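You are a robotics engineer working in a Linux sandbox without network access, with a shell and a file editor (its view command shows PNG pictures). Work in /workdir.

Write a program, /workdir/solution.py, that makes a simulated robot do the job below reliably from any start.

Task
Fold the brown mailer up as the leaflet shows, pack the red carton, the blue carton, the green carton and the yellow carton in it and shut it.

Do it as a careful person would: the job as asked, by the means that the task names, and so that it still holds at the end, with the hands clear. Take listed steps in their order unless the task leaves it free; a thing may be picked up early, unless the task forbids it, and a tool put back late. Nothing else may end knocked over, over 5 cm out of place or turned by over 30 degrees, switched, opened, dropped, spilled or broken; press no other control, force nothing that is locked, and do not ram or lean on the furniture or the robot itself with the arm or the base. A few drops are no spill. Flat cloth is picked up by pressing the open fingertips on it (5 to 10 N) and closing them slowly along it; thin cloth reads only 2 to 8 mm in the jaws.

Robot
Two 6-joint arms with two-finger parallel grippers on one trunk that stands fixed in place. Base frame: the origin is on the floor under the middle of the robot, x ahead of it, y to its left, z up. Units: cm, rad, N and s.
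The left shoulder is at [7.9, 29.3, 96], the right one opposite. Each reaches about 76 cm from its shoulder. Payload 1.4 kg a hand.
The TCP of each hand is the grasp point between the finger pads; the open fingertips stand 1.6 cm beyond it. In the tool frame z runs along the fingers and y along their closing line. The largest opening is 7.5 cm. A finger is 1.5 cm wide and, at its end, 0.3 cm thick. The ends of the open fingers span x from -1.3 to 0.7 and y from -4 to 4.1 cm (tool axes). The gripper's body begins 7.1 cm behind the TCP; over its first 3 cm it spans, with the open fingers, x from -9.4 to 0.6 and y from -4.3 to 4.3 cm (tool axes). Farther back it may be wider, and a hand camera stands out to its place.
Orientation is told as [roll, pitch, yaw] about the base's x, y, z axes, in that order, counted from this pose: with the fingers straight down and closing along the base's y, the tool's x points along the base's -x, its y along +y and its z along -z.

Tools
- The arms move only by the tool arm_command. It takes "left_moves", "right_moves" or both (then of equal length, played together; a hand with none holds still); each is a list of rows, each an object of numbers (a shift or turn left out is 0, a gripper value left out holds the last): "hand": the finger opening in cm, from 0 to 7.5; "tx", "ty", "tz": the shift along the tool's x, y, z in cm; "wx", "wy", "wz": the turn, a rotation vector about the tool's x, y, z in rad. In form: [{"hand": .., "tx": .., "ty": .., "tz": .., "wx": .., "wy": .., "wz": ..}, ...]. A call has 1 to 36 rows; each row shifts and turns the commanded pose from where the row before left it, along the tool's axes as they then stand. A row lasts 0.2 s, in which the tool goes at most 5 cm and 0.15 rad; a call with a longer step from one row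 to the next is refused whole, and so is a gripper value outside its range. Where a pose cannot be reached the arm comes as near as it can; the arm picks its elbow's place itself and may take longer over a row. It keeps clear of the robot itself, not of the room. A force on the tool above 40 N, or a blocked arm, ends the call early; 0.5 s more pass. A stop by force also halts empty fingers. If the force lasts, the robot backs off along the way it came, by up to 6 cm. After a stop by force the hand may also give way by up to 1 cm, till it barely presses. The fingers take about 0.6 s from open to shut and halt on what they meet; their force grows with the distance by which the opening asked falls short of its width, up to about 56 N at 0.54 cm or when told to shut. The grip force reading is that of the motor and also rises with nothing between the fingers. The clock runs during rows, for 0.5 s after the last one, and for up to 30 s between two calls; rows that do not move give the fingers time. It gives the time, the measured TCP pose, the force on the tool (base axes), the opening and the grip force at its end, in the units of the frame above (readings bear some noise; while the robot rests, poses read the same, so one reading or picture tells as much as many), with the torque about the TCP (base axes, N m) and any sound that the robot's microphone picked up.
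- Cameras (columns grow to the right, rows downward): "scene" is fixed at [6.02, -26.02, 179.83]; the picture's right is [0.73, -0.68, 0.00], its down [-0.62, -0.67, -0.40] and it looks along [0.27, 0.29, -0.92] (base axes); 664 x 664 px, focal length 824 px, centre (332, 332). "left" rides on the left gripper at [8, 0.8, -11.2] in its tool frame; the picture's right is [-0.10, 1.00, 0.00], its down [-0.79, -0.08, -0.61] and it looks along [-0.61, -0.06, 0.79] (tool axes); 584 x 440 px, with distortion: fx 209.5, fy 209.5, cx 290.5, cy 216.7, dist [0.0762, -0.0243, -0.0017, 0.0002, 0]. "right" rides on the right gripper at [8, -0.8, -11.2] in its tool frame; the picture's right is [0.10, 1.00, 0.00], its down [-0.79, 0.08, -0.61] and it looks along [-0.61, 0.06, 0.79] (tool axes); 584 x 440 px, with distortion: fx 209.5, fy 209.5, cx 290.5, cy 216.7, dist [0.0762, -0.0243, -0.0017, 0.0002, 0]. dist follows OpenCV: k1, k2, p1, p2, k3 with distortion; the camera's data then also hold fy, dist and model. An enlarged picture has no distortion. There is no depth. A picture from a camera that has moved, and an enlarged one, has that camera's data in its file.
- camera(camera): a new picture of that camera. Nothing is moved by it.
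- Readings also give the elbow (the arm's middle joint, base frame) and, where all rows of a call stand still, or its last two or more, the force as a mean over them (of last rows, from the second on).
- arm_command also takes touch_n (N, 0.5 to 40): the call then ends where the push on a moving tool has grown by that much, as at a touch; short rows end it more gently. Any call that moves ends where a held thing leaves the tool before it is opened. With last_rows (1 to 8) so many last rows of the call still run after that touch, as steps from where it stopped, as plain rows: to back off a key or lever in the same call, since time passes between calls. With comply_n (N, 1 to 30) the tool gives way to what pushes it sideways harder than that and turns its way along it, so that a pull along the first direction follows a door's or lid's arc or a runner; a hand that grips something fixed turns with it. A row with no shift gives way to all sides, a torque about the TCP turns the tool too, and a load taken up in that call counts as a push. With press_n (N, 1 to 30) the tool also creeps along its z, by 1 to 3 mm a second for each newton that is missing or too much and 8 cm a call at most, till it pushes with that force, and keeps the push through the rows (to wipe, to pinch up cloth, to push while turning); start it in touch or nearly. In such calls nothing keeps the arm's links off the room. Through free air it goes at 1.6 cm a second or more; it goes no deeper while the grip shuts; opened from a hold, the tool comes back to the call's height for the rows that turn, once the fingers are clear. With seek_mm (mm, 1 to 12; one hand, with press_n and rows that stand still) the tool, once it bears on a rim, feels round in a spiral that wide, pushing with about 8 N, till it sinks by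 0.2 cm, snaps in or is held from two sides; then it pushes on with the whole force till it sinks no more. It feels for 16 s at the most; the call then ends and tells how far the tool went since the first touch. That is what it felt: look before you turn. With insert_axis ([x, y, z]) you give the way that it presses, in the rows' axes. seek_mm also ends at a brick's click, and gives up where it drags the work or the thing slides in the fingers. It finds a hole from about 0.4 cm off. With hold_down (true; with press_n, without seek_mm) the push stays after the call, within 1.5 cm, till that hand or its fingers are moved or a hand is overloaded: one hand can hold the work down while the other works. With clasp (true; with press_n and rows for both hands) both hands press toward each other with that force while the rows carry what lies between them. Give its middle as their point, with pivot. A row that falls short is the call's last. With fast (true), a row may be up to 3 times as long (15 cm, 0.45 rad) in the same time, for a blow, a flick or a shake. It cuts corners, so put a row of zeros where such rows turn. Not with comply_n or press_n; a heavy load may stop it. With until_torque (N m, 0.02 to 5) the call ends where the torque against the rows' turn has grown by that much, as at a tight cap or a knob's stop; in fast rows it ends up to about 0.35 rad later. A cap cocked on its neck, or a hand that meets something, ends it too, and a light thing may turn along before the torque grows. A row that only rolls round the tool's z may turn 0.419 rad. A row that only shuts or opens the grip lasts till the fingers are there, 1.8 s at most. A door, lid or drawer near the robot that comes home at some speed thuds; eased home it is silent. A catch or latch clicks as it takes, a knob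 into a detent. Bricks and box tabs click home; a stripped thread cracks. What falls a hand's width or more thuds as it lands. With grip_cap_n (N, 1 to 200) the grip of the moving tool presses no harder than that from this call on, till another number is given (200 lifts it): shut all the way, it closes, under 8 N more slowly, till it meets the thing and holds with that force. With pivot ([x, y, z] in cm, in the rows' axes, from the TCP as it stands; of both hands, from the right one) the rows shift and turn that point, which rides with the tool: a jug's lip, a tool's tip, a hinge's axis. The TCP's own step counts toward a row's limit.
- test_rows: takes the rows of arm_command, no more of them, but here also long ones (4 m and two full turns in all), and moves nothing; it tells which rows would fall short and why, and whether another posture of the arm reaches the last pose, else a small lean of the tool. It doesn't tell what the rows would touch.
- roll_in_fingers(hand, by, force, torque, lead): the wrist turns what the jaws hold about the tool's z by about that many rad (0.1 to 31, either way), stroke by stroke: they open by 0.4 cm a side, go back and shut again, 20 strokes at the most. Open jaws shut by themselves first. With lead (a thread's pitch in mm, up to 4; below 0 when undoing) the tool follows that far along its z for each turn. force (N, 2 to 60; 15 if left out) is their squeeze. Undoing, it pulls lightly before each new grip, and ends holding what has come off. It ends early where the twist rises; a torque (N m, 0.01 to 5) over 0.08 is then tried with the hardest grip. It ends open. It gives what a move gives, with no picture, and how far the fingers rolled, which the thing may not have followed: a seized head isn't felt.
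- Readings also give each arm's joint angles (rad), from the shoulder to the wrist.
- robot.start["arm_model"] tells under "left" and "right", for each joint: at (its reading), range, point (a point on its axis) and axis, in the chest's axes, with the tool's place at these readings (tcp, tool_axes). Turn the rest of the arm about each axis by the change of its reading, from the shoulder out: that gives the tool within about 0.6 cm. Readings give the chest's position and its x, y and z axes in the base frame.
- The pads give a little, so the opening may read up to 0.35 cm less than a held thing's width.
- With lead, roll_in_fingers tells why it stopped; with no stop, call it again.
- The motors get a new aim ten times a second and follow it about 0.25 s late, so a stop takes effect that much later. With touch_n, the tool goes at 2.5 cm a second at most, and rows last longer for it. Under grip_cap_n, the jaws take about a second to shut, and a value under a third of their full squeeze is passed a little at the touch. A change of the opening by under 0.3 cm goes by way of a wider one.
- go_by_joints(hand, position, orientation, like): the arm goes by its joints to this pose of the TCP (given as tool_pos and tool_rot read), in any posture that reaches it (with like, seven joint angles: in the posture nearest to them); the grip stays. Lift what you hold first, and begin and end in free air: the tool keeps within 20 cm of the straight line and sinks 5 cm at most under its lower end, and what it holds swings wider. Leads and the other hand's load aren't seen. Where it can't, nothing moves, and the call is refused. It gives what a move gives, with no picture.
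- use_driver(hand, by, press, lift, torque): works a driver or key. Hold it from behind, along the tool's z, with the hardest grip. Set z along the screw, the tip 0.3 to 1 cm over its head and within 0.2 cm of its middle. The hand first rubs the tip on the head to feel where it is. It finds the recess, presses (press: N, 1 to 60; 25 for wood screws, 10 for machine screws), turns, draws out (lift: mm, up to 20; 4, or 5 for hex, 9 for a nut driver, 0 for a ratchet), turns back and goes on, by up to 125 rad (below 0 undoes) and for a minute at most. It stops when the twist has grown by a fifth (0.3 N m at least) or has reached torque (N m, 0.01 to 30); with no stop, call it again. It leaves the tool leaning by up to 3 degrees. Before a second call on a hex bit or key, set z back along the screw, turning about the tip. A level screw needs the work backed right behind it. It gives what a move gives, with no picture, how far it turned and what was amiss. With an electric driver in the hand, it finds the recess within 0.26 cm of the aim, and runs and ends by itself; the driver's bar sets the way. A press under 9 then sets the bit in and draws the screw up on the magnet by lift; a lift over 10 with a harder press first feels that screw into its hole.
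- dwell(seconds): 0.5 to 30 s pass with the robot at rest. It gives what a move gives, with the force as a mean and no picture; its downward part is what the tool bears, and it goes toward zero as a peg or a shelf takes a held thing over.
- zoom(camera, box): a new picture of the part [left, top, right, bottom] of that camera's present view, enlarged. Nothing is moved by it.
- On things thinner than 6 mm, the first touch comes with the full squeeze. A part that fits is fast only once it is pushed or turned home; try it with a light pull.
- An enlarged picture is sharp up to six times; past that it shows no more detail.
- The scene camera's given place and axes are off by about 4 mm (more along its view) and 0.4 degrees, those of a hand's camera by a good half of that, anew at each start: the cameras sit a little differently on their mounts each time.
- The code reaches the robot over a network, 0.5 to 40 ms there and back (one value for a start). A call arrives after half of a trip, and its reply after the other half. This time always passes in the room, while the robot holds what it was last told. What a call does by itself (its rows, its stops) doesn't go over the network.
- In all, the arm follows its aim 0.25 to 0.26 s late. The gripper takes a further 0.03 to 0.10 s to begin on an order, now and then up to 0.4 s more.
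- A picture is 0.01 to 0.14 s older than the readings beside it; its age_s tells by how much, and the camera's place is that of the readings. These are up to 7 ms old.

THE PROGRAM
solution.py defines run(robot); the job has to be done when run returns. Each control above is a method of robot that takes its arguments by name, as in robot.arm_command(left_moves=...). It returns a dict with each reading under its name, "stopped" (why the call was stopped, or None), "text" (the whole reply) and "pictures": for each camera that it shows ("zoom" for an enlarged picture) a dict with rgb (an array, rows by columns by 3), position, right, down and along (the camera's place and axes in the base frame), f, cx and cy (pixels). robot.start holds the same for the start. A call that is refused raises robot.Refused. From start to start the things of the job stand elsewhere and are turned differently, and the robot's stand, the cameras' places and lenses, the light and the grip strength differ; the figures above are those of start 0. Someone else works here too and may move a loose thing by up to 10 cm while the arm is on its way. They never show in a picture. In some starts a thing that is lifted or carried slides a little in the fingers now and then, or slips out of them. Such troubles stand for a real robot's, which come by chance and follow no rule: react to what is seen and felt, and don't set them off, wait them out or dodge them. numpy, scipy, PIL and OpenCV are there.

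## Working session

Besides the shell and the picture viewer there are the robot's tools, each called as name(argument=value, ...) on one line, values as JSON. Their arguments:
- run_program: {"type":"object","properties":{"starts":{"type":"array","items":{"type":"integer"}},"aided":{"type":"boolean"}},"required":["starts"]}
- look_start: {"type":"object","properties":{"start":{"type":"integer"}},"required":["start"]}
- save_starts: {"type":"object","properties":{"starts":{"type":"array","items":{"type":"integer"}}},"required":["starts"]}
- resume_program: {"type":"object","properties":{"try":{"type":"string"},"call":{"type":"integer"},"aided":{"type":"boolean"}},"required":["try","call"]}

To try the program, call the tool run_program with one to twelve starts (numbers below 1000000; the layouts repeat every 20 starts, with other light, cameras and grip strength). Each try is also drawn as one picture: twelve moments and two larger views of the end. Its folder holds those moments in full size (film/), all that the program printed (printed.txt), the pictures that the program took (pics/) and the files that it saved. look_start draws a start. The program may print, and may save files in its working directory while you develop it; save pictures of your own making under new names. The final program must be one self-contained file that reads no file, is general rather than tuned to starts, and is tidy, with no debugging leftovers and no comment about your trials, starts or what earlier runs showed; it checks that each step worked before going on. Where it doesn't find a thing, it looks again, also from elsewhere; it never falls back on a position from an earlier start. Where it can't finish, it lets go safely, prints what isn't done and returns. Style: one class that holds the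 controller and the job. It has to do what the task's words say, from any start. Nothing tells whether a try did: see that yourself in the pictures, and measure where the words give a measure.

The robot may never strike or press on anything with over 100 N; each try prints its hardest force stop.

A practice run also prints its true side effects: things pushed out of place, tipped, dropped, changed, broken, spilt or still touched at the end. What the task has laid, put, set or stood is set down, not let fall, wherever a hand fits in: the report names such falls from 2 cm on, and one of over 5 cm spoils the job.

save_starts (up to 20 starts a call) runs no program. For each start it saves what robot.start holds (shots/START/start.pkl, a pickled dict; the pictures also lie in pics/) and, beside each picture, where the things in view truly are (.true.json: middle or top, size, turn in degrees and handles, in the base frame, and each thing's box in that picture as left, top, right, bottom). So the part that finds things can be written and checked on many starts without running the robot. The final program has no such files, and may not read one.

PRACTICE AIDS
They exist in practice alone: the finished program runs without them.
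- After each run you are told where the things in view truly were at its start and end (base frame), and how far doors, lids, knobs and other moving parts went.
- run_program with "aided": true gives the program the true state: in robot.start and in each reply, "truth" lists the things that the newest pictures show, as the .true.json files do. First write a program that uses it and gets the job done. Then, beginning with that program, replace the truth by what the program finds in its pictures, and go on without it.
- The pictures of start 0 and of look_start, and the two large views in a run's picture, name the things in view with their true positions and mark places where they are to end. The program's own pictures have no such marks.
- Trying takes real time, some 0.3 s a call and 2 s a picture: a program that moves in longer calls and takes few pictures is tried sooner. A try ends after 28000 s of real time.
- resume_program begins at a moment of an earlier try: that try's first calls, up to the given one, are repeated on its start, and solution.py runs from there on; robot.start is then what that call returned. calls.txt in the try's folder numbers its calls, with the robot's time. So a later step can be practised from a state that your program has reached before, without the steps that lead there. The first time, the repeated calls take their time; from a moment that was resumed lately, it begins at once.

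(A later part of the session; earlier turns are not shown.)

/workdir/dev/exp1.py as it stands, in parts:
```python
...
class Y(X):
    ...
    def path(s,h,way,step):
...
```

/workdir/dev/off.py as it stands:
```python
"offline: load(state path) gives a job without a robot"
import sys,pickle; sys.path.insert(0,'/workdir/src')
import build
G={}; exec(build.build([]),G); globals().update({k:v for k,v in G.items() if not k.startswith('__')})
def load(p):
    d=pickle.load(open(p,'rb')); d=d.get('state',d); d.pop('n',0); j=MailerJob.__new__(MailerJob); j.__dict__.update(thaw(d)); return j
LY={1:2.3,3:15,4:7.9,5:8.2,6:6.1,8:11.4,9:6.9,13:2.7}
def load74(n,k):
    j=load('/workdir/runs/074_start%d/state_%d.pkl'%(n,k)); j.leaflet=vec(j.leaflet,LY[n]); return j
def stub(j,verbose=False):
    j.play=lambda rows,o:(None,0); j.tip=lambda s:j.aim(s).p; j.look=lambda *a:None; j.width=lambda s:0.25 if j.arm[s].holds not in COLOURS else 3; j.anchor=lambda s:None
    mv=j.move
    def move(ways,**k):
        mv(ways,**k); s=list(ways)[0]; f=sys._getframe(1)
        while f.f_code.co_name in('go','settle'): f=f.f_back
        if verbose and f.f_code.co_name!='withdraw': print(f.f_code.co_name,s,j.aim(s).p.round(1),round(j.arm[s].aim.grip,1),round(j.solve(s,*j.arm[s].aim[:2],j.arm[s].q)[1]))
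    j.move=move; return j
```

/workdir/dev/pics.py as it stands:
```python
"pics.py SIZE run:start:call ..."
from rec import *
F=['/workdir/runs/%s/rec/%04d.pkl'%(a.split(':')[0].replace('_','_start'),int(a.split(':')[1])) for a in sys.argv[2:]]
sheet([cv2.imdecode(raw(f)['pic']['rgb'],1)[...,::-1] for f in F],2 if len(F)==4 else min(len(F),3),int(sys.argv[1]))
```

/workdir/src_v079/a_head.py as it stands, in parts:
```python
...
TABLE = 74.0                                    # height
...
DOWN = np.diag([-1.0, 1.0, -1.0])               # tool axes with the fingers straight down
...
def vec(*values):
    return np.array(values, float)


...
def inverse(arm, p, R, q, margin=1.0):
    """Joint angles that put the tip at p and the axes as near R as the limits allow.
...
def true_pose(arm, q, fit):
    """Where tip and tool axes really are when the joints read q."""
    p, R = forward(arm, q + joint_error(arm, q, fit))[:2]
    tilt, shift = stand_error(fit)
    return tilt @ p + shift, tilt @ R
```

```bash
cd /workdir; cat > /tmp/o4.py <<'E'
import sys; sys.path.insert(0,'/workdir/dev')
from off import *
import glob
D=[]
for f in sorted(glob.glob('/workdir/runs/07[6-9]_*/state_1.pkl')):
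    j=load(f); d=[]
    for s in SIDES:
        arm=j.arm[s]; p=vec(32,0,TABLE+4); q=inverse(arm,p,DOWN,arm.home_q)[0]
        d.append(true_pose(arm,q,arm.fit)[0]-p)
    D.append(np.r_[d[0],d[1],np.mean(d,0),np.mean([j.arm[s].fit[12:15] for s in SIDES],0)])
D=np.array(D); print(len(D)); print(D.mean(0).round(2)); print(D.std(0).round(2)); print(np.abs(D).max(0).round(2))
E
python3 /tmp/o4.py; grep -h "blank" runs/07[6-9]_*/log.txt | awk 'NR%3==1' | python3 -c "
import sys,re,numpy as np
E=[]
for l in sys.stdin:
    m=re.search(r'blank (\S+) box (\S+)/',l); E.append(np.array(eval(m[1]))-eval(m[2]))
print(np.std(E,0),np.abs(E).max(0))"; cat src/f_lid.py; python3 dev/sum.py 079 40 44 48 | cut -c200-900
```

```text
47
[ 0.11  0.56 -0.06  0.02 -0.07  0.    0.07  0.25 -0.03  0.25  0.01  0.29]
[0.23 0.79 0.11 0.23 0.76 0.11 0.16 0.63 0.09 0.43 0.19 0.12]
[0.56 2.41 0.28 0.51 1.98 0.35 0.42 1.62 0.25 1.24 0.58 0.63]
[0.46078151 0.51609724 0.38286937] [1.72 1.27 0.93]
    # ------------------------------------------------------------------ the lid

    def lid_frame(self, angle):
        """The lid's hinge, the way along the lid from it, and the lid's inward normal."""
        slope = self.fold['back'] + angle
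        return arc(BACK_HINGE, U, Z, WALL, self.fold['back']), arc(0, U, Z, 1, slope), arc(0, Z, -U, 1, slope)

    def curl(self, s, hinge, out, inside, R, radius, force, start, angle):
        """Folds a flap of the lid: one fingertip goes round with it, the other stays behind the lid."""
        def touch(a, push=0.0):
            give = np.interp(a, [0, 20, 100, 150], [0, 0.7, 0.7, 0]) * inside
            tip = arc(give, out, inside, radius, a) - arc(0, inside, -out, CARD / 2 + 0.35 * max(cos(a), 0), a)
            grip = max(tip @ inside + np.interp(a, [90, 130], [0.7, 0.2]), 0)
            along = cos(a) * np.interp(a, [110, 140], [1, 0.3]) * inside - sin(a) * out
            return Way(hinge + tip - grip / 2 * inside, R, grip, push * along)
        self.go(s, Way(hinge + radius * out - 3.3 * inside, R, 0), step=2.5)
        extra = 0
        for a in (0, 16, 32, 48, 64):
            self.go(s, touch(a, (force + extra) * (a >= start)), step=0.8)
            while extra < 3 and a >= start and (touch(a).p - self.tip(s)) @ inside > 0.5:
                extra += 0.75
                self.go(s, touch(a, force + extra))
        self.go(s, *[touch(a, force) for a in np.linspace(80, angle, 4)], step=0.8, wait=4)
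        self.go(s, *[touch(a) for a in np.linspace(angle, 45, 5)[1:]], step=1.5)
        self.arm[s].way_out.insert(0, Way(touch(45).p + 4 * out, R))

    def fold_tuck(self, s, angle):
        self.hold_lid(-s, 8, self.work)
        hinge, along, inside = self.lid_frame(self.fold['lid'])
        hinge = hinge + LID * along + 2 * V
        R = stance(-90, 90 - self.fold['back'] - self.fold['lid'], 25)
        self.approach(s, Way(vec(5, 18, 21), R, 0), Way(hinge + 7 * along - 3.3 * inside + 4 * V, R))
        self.curl(s, hinge, along, inside, R, 3.6, 4.2, self.fold['tuck'], angle)
        self.fold['tuck'] = 60

    def fold_wing(self, s, angle):
        self.hold_front(-s)
        self.fold['back'] = 89
        hinge, along, inside = self.lid_frame(self.fold['lid'])
        hinge = hinge + 4 * along + WING_V * V
        R = stance(-90, 90 - self.fold['back'] - self.fold['lid'], 72)
        self.approach(s, Way(hinge + 9 * V - 3.3 * inside + Z, R, 0))
        self.curl(s, hinge, V, inside, R, 3.1, 2.5, self.fold['wing', s], angle)
        self.fold['wing', s] = 93

    def on_lid(self, angle, radius=6.5):
        """The place of a fingertip on the outside of the lid."""
        hinge, along, inside = self.lid_frame(angle)
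        return hinge + radius * along - 0.25 * inside - 1.5 * V

    def astride(self, lid, tuck, radii, force):
        """The waypoint with one fingertip on the lid and one on the tuck, at some distances from their hinges."""
        hinge, along, inside = self.lid_frame(lid)
        on_tuck = arc(hinge + LID * along - 1.5 * V, along, inside, radii[1], tuck) - arc(0, inside, -along, 0.25, tuck)
        return pads(on_tuck, self.on_lid(lid, radii[0]), stance(inward=25)[:, 2], force)

    def lower_lid(self, s):
        """Creases the lid's hinge by bearing down on its far edge, so that the box does not slide."""
        def on_edge(lid):
            return self.astride(lid, np.interp(lid, [10, 50], [102, 76]), (9.2, 2.3), -1.6 / sin(max(lid, 15)) * Z)
        if np.linalg.norm((self.box - self.work)[:2]) > 2:
            self.hold_front(-s)
        self.free_hands()
        place, rest = self.box, self.fold['lid']
        p, R, _, _ = on_edge(rest)
        self.approach(s, Way(vec(p[0], 16, p[2] + 6), R, 3.9), Way(p + 4.5 * Z))
        self.go(s, Way(p, force=-3 * Z), on_edge(rest), step=0.5)
        self.fold.update({'back': 90, 'lid': 22, 'tuck': 100})
        self.arm[s].way_out = [Way(vec(-1, -1.5, 19), grip=5), Way(vec(0, 16, 19))]
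        self.go(s, on_edge(rest / 2 + 11), on_edge(22), step=0.6)
        self.look()
        if np.linalg.norm((self.box - place)[:2]) > 1.8:
            raise InterruptedError('the box slides instead')
        self.fold.update({'back': 90, 'lid': 31, 'tuck': 65})
        self.go(s, *map(on_edge, (32, 42, 52)), step=0.6, wait=3)

    def tuck_in(self, s):
        """Brings the lid down between two fingertips, one of which bends the tuck in behind the front wall.

        The lid is first pressed until it resists, or it would yield in place of the tuck.
        The other hand backs the box meanwhile.
        """
        def on_both(lid, tuck, radius):
            _, along, inside = self.lid_frame(lid)
            push, spring = np.clip((tuck - 58) / 12, 0, 4.2), min(0.45 * (lid - rest), 15.5)
            force = arc(0, inside, -along, push, tuck) + (spring - push * (3.1 + LID * cos(tuck))) / 6.5 * inside
            return self.astride(lid, tuck, (6.5, radius), force)

        def on_lid_alone(lid, u, z, force):
            return pads(vec(u, -1.5, z), self.on_lid(lid), stance(inward=25)[:, 2], -force * Z)
        self.free_hands()
        behind, backing = 8.5 + 15 * cos(min(self.fold['back'], 90)), vec(HALF_U + 0.85, 0, 2.2)
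        self.approach(-s, Way(vec(behind, 17, 10), stance(inward=58), 0), Way(vec(behind, 0, 2.2)))
        self.go(-s, Way(backing), step=0.8)
        rest, bent, trim = min(self.fold['back'] + self.fold['lid'] - 90, 52), self.fold['tuck'], np.zeros(3)
        self.fold['back'] = 90
        start = on_both(rest, bent, 3.2)
        start = swung(start, start.p - start.grip / 2 * start.R[:, 1], turn(y=-20))
        self.approach(s, Way(vec(start.p[0], 16, start.p[2] + 6), start.R, start.grip), Way(start.p + 5 * Z))
        self.go(s, Way(start.p), step=1.2)
        for lid, tuck, radius in ((40, bent, 3.6), (48, bent + 4, 3.8), (48, 82, 3.8), (48, 94, 3.8), (48, 103, 3.7),
                                  (50, 109, 3.5), (55, 110, 3.1), (61, 110, 2.8), (67, 109, 2.8)):
            way = on_both(max(lid, rest), tuck, radius)
            self.arm[s].holds, self.arm[s].way_out = 'tuck', [Way(way.p + 9 * Z, grip=7.5), Way(way.p + vec(0, 18, 10))]
            for _ in range(3):
                self.move({s: [way._replace(force=way.force + trim)],
                           -s: [Way(backing, force=-max(way.force[0] + trim[0] - 1.5, 0) * U)]}, step=0.6)
                miss = (way.p - self.tip(s)) * (U + Z) + max(self.tip(-s)[0] - backing[0], 0) * U
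                trim = np.clip(trim + 1.8 * miss, -2.5, 2.5)
                if np.linalg.norm(miss) < 0.2:
                    break
        self.move({s: [on_lid_alone(73, -5.6, 6.8, 2.5)], -s: [Way(backing, force=0 * Z)]}, step=0.3)
        self.go(s, on_lid_alone(79, -6.8, 7.5, 3), on_lid_alone(88, -7, 7.5, 4), step=0.6, wait=3)
        self.fold.update({'lid': 88, 'tuck': 90})

    def press_lid(self, s):
        """Presses the tucked-in lid home."""
        self.free_hands()
        R = stance(inward=10)
        self.approach(s, Way(vec(-2, 16, 16), R, 0), Way(vec(-2, -1.5, 14)))
        self.go(s, Way(self.on_lid(62, 8)), step=1.5)
        self.go(s, Way(self.on_lid(90, 8), force=-3 * Z), Way(force=-8 * Z), step=0.6, wait=5)
        self.fold.update({'lid': 90, 'tuck': 90})

 T69 Lid69 T94(-4?) Lid69 T92(-6?) {shut lid: lid has sprung open} Lid69 T92(-7?) {"} Lid68 T92(-6?) {"} Lid93 T91 |9@723 {The mailer is folded, packed and shut.} END box 34.3,-0.1,-3.0/0 Lid=91 T=88 Lw=92 Rw=95
) Rw94 |8@683 Lid30 T69 Lid94 T91 Lid93 T91 |9@746 {The mailer is folded, packed and shut.} END box 36.9,-1.3,-2.0/0 Lid=91 T=88 Lw=92 Rw=92
48) <GUARD 682 T 90>136(88)> Lid96(+5?) T97(+9?) |9@698 {The mailer is folded, packed and shut.} END box 35.6,3.8,3.0/0 Lid=91 T=88 Lw=92 Rw=92
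```

```bash
cd /workdir; awk '/MARK 8/,0' runs/079_start40/log.txt | grep -v withdraw | cut -c1-170 | tail -62; ls runs/079_start40/rec | tail -22 | tr '\n' ' '
```

```text
== MARK 8 call 636 t 907.1 box 34.3,-0.6,0.0/0 F=85 B=90 T=65 Lfe=89 Lbe=89 Lo=90 Lt=87 Li=92 Lw=93 Rfe=89 Rbe=89 Ro=90 Rt=81 Ri=98 Rw=95
-- lowering the lid
  look 641 34.2,-0.5,0.6 | err -0.1,0.2,0.6 Lt-7 Li+7
644 921 approach r @4.4,-1.5,19.6 e0.1,-0.0,0.3 F-6,4,-2 w3.91  box 34.3,-0.7,0.0/0
645 924 lower_lid r @4.4,-1.5,15.1 e-0.4,0.5,-0.5 F4,-3,3 w2.58  box 34.3,-0.7,0.0/0 Lid=2 T=118
646 926 lower_lid r @0.6,-1.5,14.2 e0.0,0.7,-0.2 F4,-2,2 w2.58  box 34.2,-0.9,-1.0/0 Lid=19 T=112
  look 647 34.1,-0.6,-0.7 | err -0.1,0.3,0.3 Lt-7 Li+7
649 932 lower_lid r @-3.3,-1.5,11.0 e-0.2,0.7,-0.2 F1,-0,1 w2.57  box 33.7,-0.8,-1.0/0 Lid=52 T=94
  look 653 34.1,-0.1,-3.1 [Lid=30] [T=69] | err -0.1,0.1,-0.1 Lid+2? Lt-7 Li+7
-- tucking the lid in
656 944 approach l @8.6,-0.0,2.2 e-0.7,-0.0,-0.1 F-3,0,2 w0.00  box 34.2,-0.2,-3.0/0
657 945 tuck_in l @6.0,0.0,2.2 e-0.2,-0.0,-0.2 F3,-1,-4 w0.00  box 34.0,-0.2,-3.0/0
658 949 approach r @-0.1,-1.5,18.7 e0.3,-0.2,0.4 F-2,2,-1 w5.68  box 34.0,-0.2,-3.0/0
659 951 tuck_in r @-0.1,-1.5,13.7 e-0.2,0.3,0.0 F-0,0,2 w5.70  box 34.0,-0.2,-3.0/0 T=74
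660 952 tuck_in r @-1.8,-1.5,11.6 e0.3,0.1,0.3 F-3,4,1 w6.11  box 34.0,-0.2,-3.0/0 Lid=37
661 953 tuck_in r @-1.8,-1.5,11.6 e0.3,0.1,0.3 F-2,3,1 w6.11  box 34.0,-0.2,-3.0/0
662 954 tuck_in r @-1.8,-1.5,11.6 e-0.0,0.2,0.2 F-3,2,0 w6.11  box 34.0,-0.2,-3.0/0
663 955 tuck_in r @-2.6,-1.5,10.4 e-0.5,0.4,-0.0 F3,-2,2 w6.02  box 33.8,-0.3,-3.0/0 Lid=50 T=71
664 956 tuck_in r @-2.6,-1.5,10.4 e-0.2,0.5,-0.1 F-2,1,1 w6.02  box 33.8,-0.3,-3.0/0 T=79
665 956 tuck_in r @-2.4,-1.5,10.1 e-0.0,0.6,-0.2 F1,-2,1 w6.02  box 33.8,-0.3,-3.0/0 Lid=47 T=90
666 957 tuck_in r @-2.4,-1.5,10.1 e0.2,0.5,-0.2 F-1,2,-0 w6.02  box 34.0,-0.3,-3.0/0 T=93
667 958 tuck_in r @-2.4,-1.5,10.1 e0.2,0.5,-0.1 F2,-3,2 w6.02  box 34.0,-0.3,-3.0/0
668 959 tuck_in r @-2.1,-1.5,9.8 e0.2,0.4,-0.0 F1,-3,1 w5.31  box 34.2,-0.2,-4.0/0 T=101
669 961 tuck_in r @-1.9,-1.5,9.7 e0.1,0.4,0.0 F1,-2,1 w5.12  box 34.2,-0.2,-3.0/0 T=106
670 962 tuck_in r @-1.8,-1.5,9.4 e0.3,0.4,0.0 F1,-2,2 w4.42  box 34.3,-0.2,-3.0/0 T=115
671 963 tuck_in r @-2.0,-1.5,9.0 e0.3,0.4,0.2 F1,-2,3 w4.42  box 34.3,-0.2,-3.0/0 Lid=50
672 963 tuck_in r @-2.0,-1.5,9.0 e0.4,0.4,0.2 F-2,2,2 w4.42  box 34.3,-0.2,-3.0/0
673 964 tuck_in r @-2.0,-1.5,9.0 e0.4,0.5,0.2 F0,-3,2 w4.42  box 34.3,-0.2,-3.0/0
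674 966 tuck_in r @-2.3,-1.5,8.4 e0.2,0.5,0.0 F1,-0,0 w4.05  box 34.3,-0.3,-3.0/0 Lid=59
675 966 tuck_in r @-2.6,-1.5,7.6 e0.1,0.5,0.1 F1,-3,2 w4.05  box 34.3,-0.3,-3.0/0 Lid=65
676 968 tuck_in r @-3.3,-1.5,7.3 e0.6,0.4,0.2 F-2,4,4 w4.69  box 34.4,-0.3,-3.0/0 Lid=68 T=100
677 973 tuck_in r @-4.2,-1.5,6.8 e1.2,0.1,0.9 F-0,5,21 w5.57  box 34.4,-0.3,-3.0/0 Lid=76
  look 681 34.3,-0.2,-3.1 [Lid=69] [T=94] | err -0.1,0.0,-0.1 T-4? Lt-7 Li+7
  look 685 34.4,-0.0,-2.7 | err -0.0,0.2,0.3 Lt-7 Li+7
688 988 approach r @-2.0,-1.5,14.0 e0.0,-0.0,0.5 F-3,3,-1 w0.00  box 34.4,-0.2,-3.0/0
689 989 press_lid r @-1.9,-1.5,9.6 e-0.0,0.1,0.3 F-1,1,1 w0.00  box 34.4,-0.2,-3.0/0
690 997 press_lid r @-2.9,-1.5,5.9 e-0.1,0.3,1.1 F4,5,28 w0.00  box 34.3,-0.2,-3.0/0 Lid=76 T=97 Lw=95
  look 694 34.3,0.0,-2.5 [Lid=69] [T=92] | err 0.0,0.2,0.5 T-6? Lt-7 Li+7 Rw+6
shut the lid: the lid has sprung open
-- lowering the lid
-- tucking the lid in
697 1006 approach r @-2.0,-1.5,14.0 e0.3,0.1,0.3 F-3,1,-0 w0.00  box 34.3,-0.2,-3.0/0
698 1007 press_lid r @-1.9,-1.5,9.5 e0.0,0.3,0.2 F-0,-0,1 w0.00  box 34.3,-0.2,-3.0/0
699 1015 press_lid r @-2.9,-1.5,5.8 e-0.0,0.5,1.1 F3,6,28 w0.00  box 34.3,-0.2,-3.0/0 Lid=76 Lw=96
  look 703 34.3,0.1,-2.5 [Lid=69] [T=92] | err -0.0,0.2,0.5 T-7? Lt-7 Li+7 Rw+6
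shut the lid: the lid has sprung open
-- lowering the lid
-- tucking the lid in
706 1024 approach r @-2.0,-1.5,14.0 e0.3,-0.1,0.5 F-2,2,0 w0.01  box 34.3,-0.1,-3.0/0
707 1025 press_lid r @-1.9,-1.5,9.5 e-0.1,0.4,0.4 F0,-1,2 w0.01  box 34.3,-0.1,-3.0/0
708 1033 press_lid r @-2.9,-1.5,5.8 e-0.0,0.5,1.1 F3,6,28 w0.01  box 34.3,-0.1,-3.0/0 Lid=76 Lw=96
  look 712 34.3,0.2,-2.6 [Lid=68] [T=92] | err -0.0,0.3,0.4 T-6? Lt-7 Li+7 Rw+7
shut the lid: the lid has sprung open
-- lowering the lid
-- tucking the lid in
715 1042 approach r @-2.0,-1.5,14.0 e0.0,0.0,0.5 F-3,3,-1 w0.00  box 34.3,-0.1,-3.0/0
716 1043 press_lid r @-1.9,-1.5,9.5 e-0.0,0.2,0.5 F-0,1,1 w0.00  box 34.3,-0.1,-3.0/0
717 1050 press_lid r @-2.9,-1.5,5.8 e0.2,0.2,-0.2 F2,-2,8 w0.00  box 34.3,-0.1,-3.0/0 Lid=91 T=88
  look 721 34.2,0.1,-2.6 [Lid=93] [T=91] | err -0.1,0.2,0.4 T+3? Lt-7 Li+7
== MARK 9 call 723 t 1055.1 box 34.3,-0.1,-3.0/0 F=83 B=91 Lid=91 T=88 Lfe=89 Lbe=89 Lo=90 Lt=87 Li=92 Lw=92 Rfe=89 Rbe=90 Ro=90 Rt=81 Ri=98 Rw=95
The mailer is folded, packed and shut.
END box 34.3,-0.1,-3.0/0 F=83 B=91 Lid=91 T=88 Lfe=89 Lbe=89 Lo=90 Lt=87 Li=92 Lw=92 Rfe=89 Rbe=90 Ro=90 Rt=81 Ri=98 Rw=95
0647.pkl 0648.pkl 0653.pkl 0654.pkl 0655.pkl 0681.pkl 0682.pkl 0685.pkl 0686.pkl 0687.pkl 0694.pkl 0695.pkl 0696.pkl 0703.pkl 0704.pkl 0705.pkl 0712.pkl 0713.pkl 0714.pkl 0721.pkl 0722.pkl 0723.pkl 
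```

```bash
cd /workdir/dev; python3 pics.py 500 079_40:653 079_40:654 079_40:655 079_40:703 079_40:704 079_40:705 079_40:721 079_40:722 079_40:723; cd ..; awk '/MARK 6/,/MARK 7/' runs/079_start40/log.txt | grep -E "cartons|put_down|!!|moving|MARK|Lt=" | cut -c1-190
```

```text
== MARK 6 call 397 t 610.3 box 36.5,-0.5,-1.0/0 F=88 B=86 Lfe=89 Lbe=89 Lo=90 Lt=81 Li=98 Rfe=89 Rbe=89 Ro=90 Rt=81 Ri=98
  cartons red 10.2,16.0/179 blue 14.6,-9.5/148 green 13.1,23.3/156 yellow 13.7,-16.9/129
437 655 pack l @1.7,3.6,3.8 e-0.1,-0.1,-0.1 F-3,2,1 w3.10  box 37.0,-1.1,-6.0/0 Lt=88 Li=91
  !! stopped in row 5 (left hand): the force on the tool changed by as much as was asked; the commanded pose now lies on the row's line, as far along as th
440 658 put_down l @1.7,3.7,3.0 e-0.0,0.1,-0.0 F1,-2,1 w3.13  box 37.0,-0.9,-6.0/0
441 659 put_down l @1.7,3.7,3.0 e-0.1,0.2,-0.1 F-2,2,-0 w4.03  box 37.0,-0.9,-6.0/0
  cartons red 1.0,5.0/94 blue 14.9,-7.7/153 green 10.3,24.9/161 yellow 14.7,-15.1/134
  !! stopped in row 5 (left hand): the force on the tool changed by as much as was asked; the commanded pose now lies on the row's line, as far along as th
465 684 put_down l @-1.8,3.4,2.7 e0.0,-0.0,0.0 F1,-0,4 w3.11  box 37.0,-0.9,-6.0/0
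466 685 put_down l @-1.8,3.4,2.7 e0.3,0.0,-0.0 F-2,2,1 w3.90  box 36.9,-0.8,-5.0/0
  cartons red 1.2,4.9/93 blue 14.9,-7.9/153 green -2.6,6.3/83 yellow 14.7,-15.3/133
488 707 put_down r @0.0,16.0,1.0 e-0.4,0.1,-0.1 F1,-1,2 w6.08  box 36.9,-0.8,-5.0/0
489 708 put_down r @0.0,16.0,1.0 e-0.2,0.1,-0.1 F-1,1,2 w6.98  box 36.9,-0.8,-5.0/0
  cartons red 1.2,4.9/93 blue 14.9,-7.9/153 green -2.6,6.3/83 yellow -0.4,-16.0/131
505 731 put_down r @2.2,3.6,1.5 e0.0,-0.0,0.1 F-0,-0,2 w3.11  box 36.9,-0.8,-5.0/0
506 733 put_down r @2.2,3.6,1.5 e0.2,-0.1,0.1 F-1,-0,2 w3.98  box 36.9,-0.8,-5.0/0
  cartons red 1.2,4.9/93 blue 14.9,-7.9/153 green -2.6,6.3/83 yellow 2.7,-4.3/88
525 756 put_down r @0.0,16.0,1.0 e-0.3,0.0,-0.0 F-1,1,3 w6.07  box 36.9,-0.8,-5.0/0
526 757 put_down r @0.0,16.0,1.0 e-0.1,-0.1,0.0 F1,1,1 w6.88  box 36.9,-0.8,-5.0/0
  cartons red 1.2,4.9/93 blue 0.3,-16.5/150 green -2.6,6.3/83 yellow 2.7,-4.2/88
548 782 put_down r @-1.8,3.6,1.5 e-0.0,0.0,0.2 F0,0,2 w3.09  box 36.9,-0.8,-5.0/0
549 783 put_down r @-1.8,3.6,1.5 e0.0,-0.1,0.1 F-3,2,1 w3.87  box 36.6,-0.9,-7.0/0
  cartons red 1.4,5.0/95 blue -1.1,-4.2/88 green -2.5,6.3/84 yellow 3.0,-4.1/89
== MARK 7 call 560 t 788.2 box 36.6,-0.9,-7.0/0 F=87 B=86 Lfe=89 Lbe=89 Lo=89 Lt=88 Li=92 Rfe=89 Rbe=89 Ro=90 Rt=81 Ri=98
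```

View /tmp/m.png

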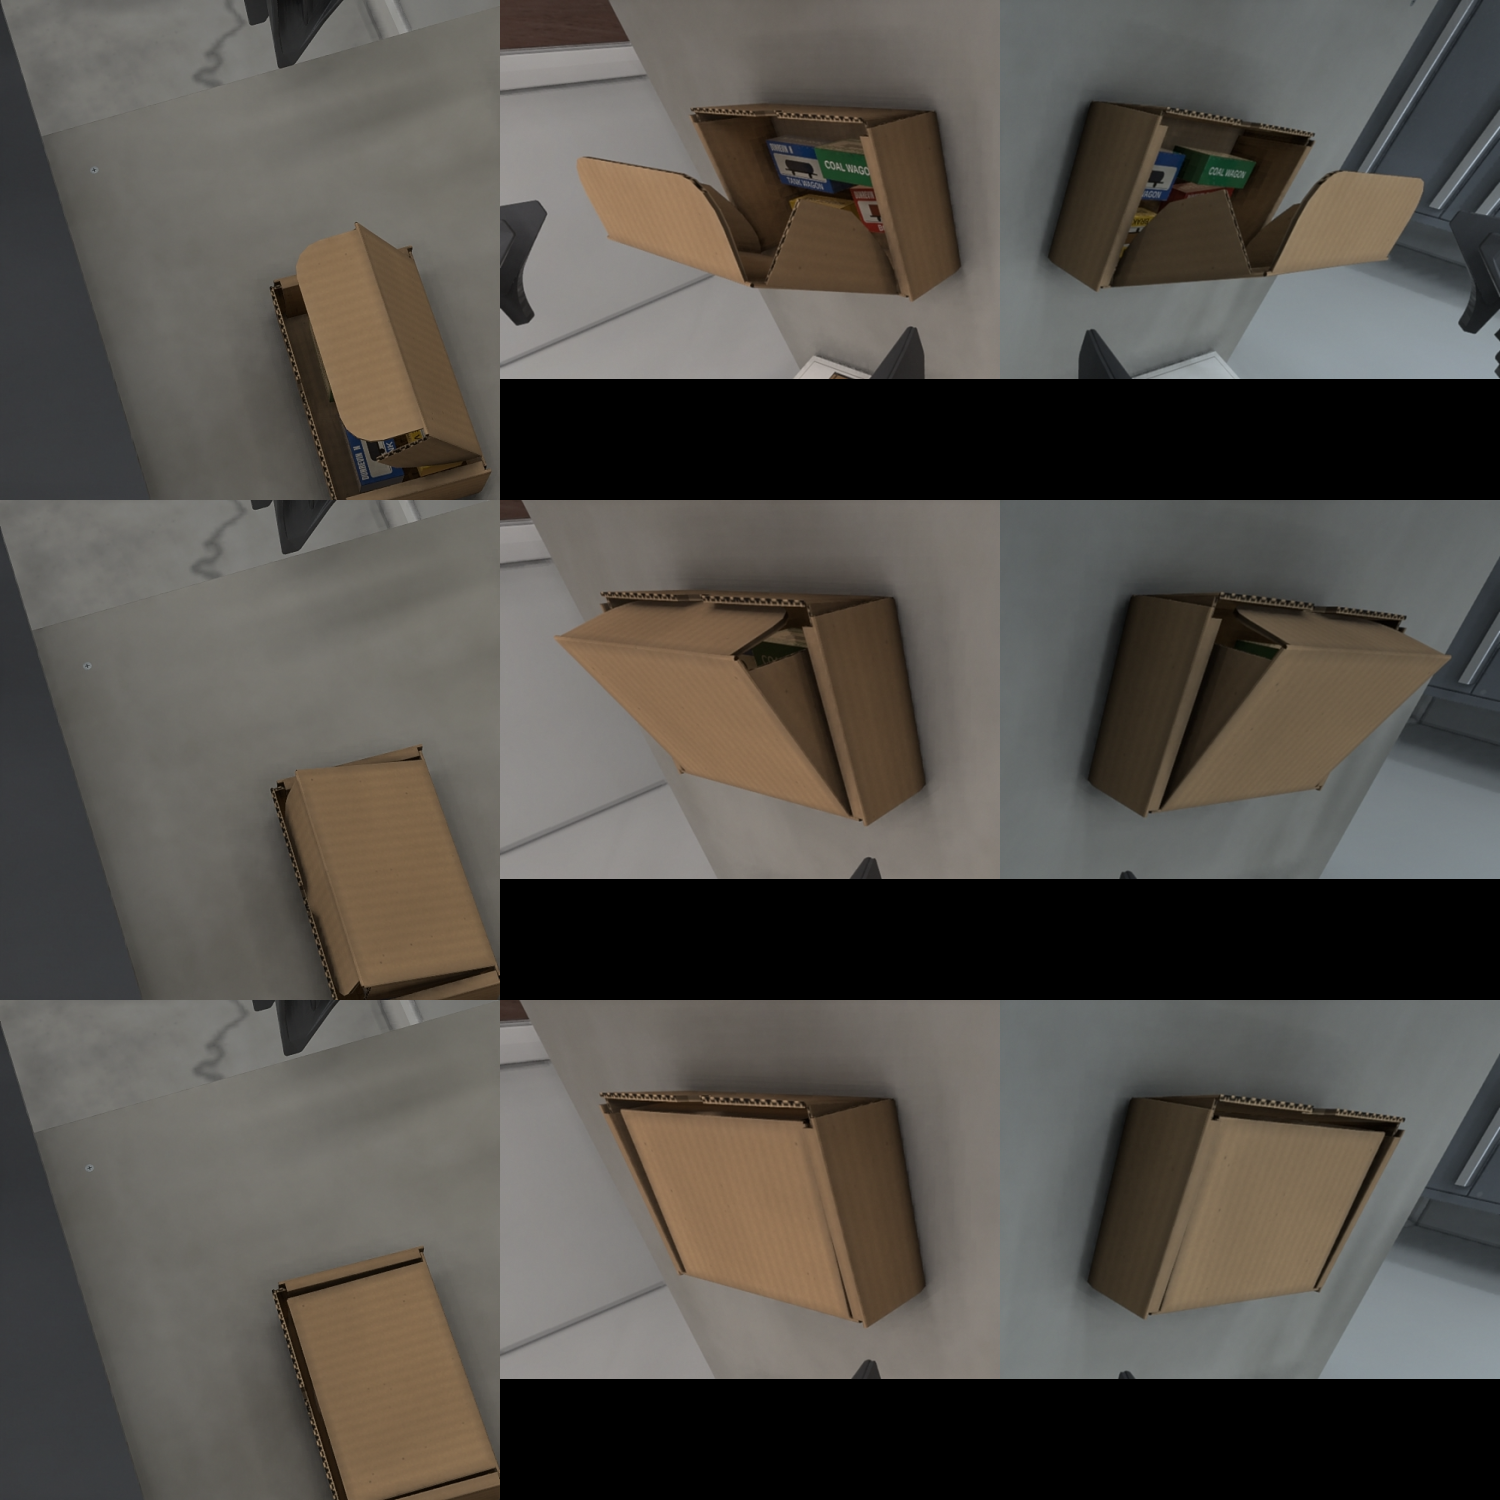

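```bash
cd /workdir; for d in runs/079_*; do echo -n "$(basename $d): "; grep -A1 "changed by as much" $d/log.txt | grep put_down | awk '{printf "%s %s %s; ", $1,$4,$5}'; echo; done; sed -n '/^42[6-9] /,/^467 /p' runs/079_start40/log.txt | cut -c1-170; grep -E "^(440|465)" runs/079_start40/calls.txt | cut -c1-400; python3 - <<'E'
import pickle,glob
for f in sorted(glob.glob('/workdir/runs/079_start40/rec/0[4-7]*.pkl')):
    d=pickle.load(open(f,'rb'))
    o=[(t['name'][:3],t['centre'],t['tilt'],t['foot_top_z']) for t in d['truth'] if t['name'] in('red carton','green carton')]
    if o and o!=globals().get('last') and 435<d['n']<480: print(d['n'],o); last=o
E
```

```text
079_start20: 
079_start33: 
079_start40: 440 l @1.7,3.7,3.0; 465 l @-1.8,3.4,2.7; 
079_start41: 
079_start43: 
079_start44: 
079_start45: 
079_start47: 
079_start48: 
079_start52: 
079_start53: 
079_start55: 
428 636 withdraw l @1.7,24.1,23.5 e0.0,-0.1,-0.1 F3,0,1 w7.52  box 36.6,-0.3,-1.0/0
429 638 withdraw l @-0.3,24.0,14.0 e-0.0,0.0,0.1 F-1,0,2 w7.52  box 36.6,-0.3,-1.0/0
  cartons red 10.2,16.0/179 blue 14.6,-9.5/148 green 13.1,23.3/156 yellow 13.7,-16.9/129
430 640 approach l @10.2,16.0,5.8 e-0.4,-0.5,0.0 F-3,1,1 w5.84  box 36.6,-2.0,-6.0/0
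431 641 pick l @10.2,16.0,5.8 e0.1,-0.2,0.0 F-3,1,0 w5.84  box 36.6,-2.0,-6.0/0
  see left 0.02 red 0.0,0.2,0.3 
433 643 pick l @10.3,16.2,0.8 e-0.2,-0.0,-0.0 F0,-1,2 w5.84  box 36.6,-2.0,-6.0/0
434 646 pick l @10.3,16.2,0.8 e0.1,-0.0,-0.1 F-1,-0,1 w3.10  box 36.6,-2.0,-6.0/0
435 647 pick l @10.3,16.2,3.8 e0.2,-0.0,-0.1 F1,-1,-1 w3.07  box 36.6,-2.0,-6.0/0
436 653 bring l @-0.3,3.6,8.2 e-0.2,0.0,0.0 F-2,2,-1 w3.07  box 36.6,-2.0,-6.0/0
437 655 pack l @1.7,3.6,3.8 e-0.1,-0.1,-0.1 F-3,2,1 w3.10  box 37.0,-1.1,-6.0/0 Lt=88 Li=91
438 656 pack l @1.7,3.6,3.8 e0.2,-0.5,0.1 F-1,0,2 w3.10  box 37.0,-1.1,-6.0/0
439 656 pack l @1.7,3.6,3.8 e0.2,-0.2,-0.0 F-2,1,2 w3.10  box 37.0,-1.1,-6.0/0
  !! stopped in row 5 (left hand): the force on the tool changed by as much as was asked; the commanded pose now lies on the row's line, as far along as th
440 658 put_down l @1.7,3.7,3.0 e-0.0,0.1,-0.0 F1,-2,1 w3.13  box 37.0,-0.9,-6.0/0
441 659 put_down l @1.7,3.7,3.0 e-0.1,0.2,-0.1 F-2,2,-0 w4.03  box 37.0,-0.9,-6.0/0
442 660 withdraw l @1.1,3.6,4.7 e-0.2,0.2,-0.3 F2,-2,-2 w4.03  box 37.0,-0.9,-6.0/0
443 664 withdraw l @-0.3,24.0,14.0 e-0.0,0.3,-0.1 F-4,-0,-1 w7.53  box 37.0,-0.9,-6.0/0
  look 446 36.9,-0.7,-5.9 | err -0.1,0.2,0.1 Lt-8 Li+7
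  see scene 1.53 red 0.2,3.3,73.5 
  see scene 1.95 red 1.0,5.3,-27.7 
  see left 0.96 red 1.4,-5.2,34.6 
  see right 0.03 red 0.2,0.5,-0.1 
  cartons red 1.0,5.0/94 blue 14.9,-7.7/153 green 10.3,24.9/161 yellow 14.7,-15.1/134
456 669 approach l @10.3,24.9,5.8 e-0.8,-0.3,-0.1 F-0,0,1 w5.81  box 37.0,-0.9,-6.0/0
457 670 pick l @10.3,24.9,5.8 e-0.1,-0.1,-0.0 F-1,0,2 w5.81  box 37.0,-0.9,-6.0/0
  see left 0.02 green 0.0,0.2,0.5 
459 672 pick l @10.3,25.0,0.8 e-0.4,0.0,-0.1 F0,-0,2 w5.81  box 37.0,-0.9,-6.0/0
460 674 pick l @10.3,25.0,0.8 e-0.1,0.1,-0.2 F1,-1,-0 w3.10  box 37.0,-0.9,-6.0/0
461 676 pick l @10.3,25.0,3.8 e0.1,0.2,-0.1 F-0,-0,-2 w3.10  box 37.0,-0.9,-6.0/0
462 680 bring l @-1.8,3.6,8.2 e0.0,-0.2,-0.0 F-3,2,0 w3.10  box 37.0,-0.9,-6.0/0
463 682 pack l @-1.9,3.6,3.8 e-0.3,0.1,0.0 F1,0,2 w3.10  box 37.0,-0.9,-6.0/0
464 682 pack l @-1.9,3.6,3.8 e0.1,-0.0,-0.0 F-4,1,0 w3.10  box 37.0,-0.9,-6.0/0
  !! stopped in row 5 (left hand): the force on the tool changed by as much as was asked; the commanded pose now lies on the row's line, as far along as th
465 684 put_down l @-1.8,3.4,2.7 e0.0,-0.0,0.0 F1,-0,4 w3.11  box 37.0,-0.9,-6.0/0
466 685 put_down l @-1.8,3.4,2.7 e0.3,0.0,-0.0 F-2,2,1 w3.90  box 36.9,-0.8,-5.0/0
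467 686 withdraw l @-1.9,3.6,4.8 e0.5,0.1,-0.2 F1,-1,-3 w3.90  box 36.9,-0.8,-5.0/0
440 657.6 s arm_command
465 683.9 s arm_command
446 [('red', [38.3, 3.6, 75.3], 0, [74.3, 76.3]), ('gre', [49.7, 22.9, 75.0], 0, [74.0, 76.0])]
471 [('red', [38.5, 3.7, 75.3], 0, [74.3, 76.3]), ('gre', [34.2, 3.0, 75.9], 90, [74.3, 77.5])]
```

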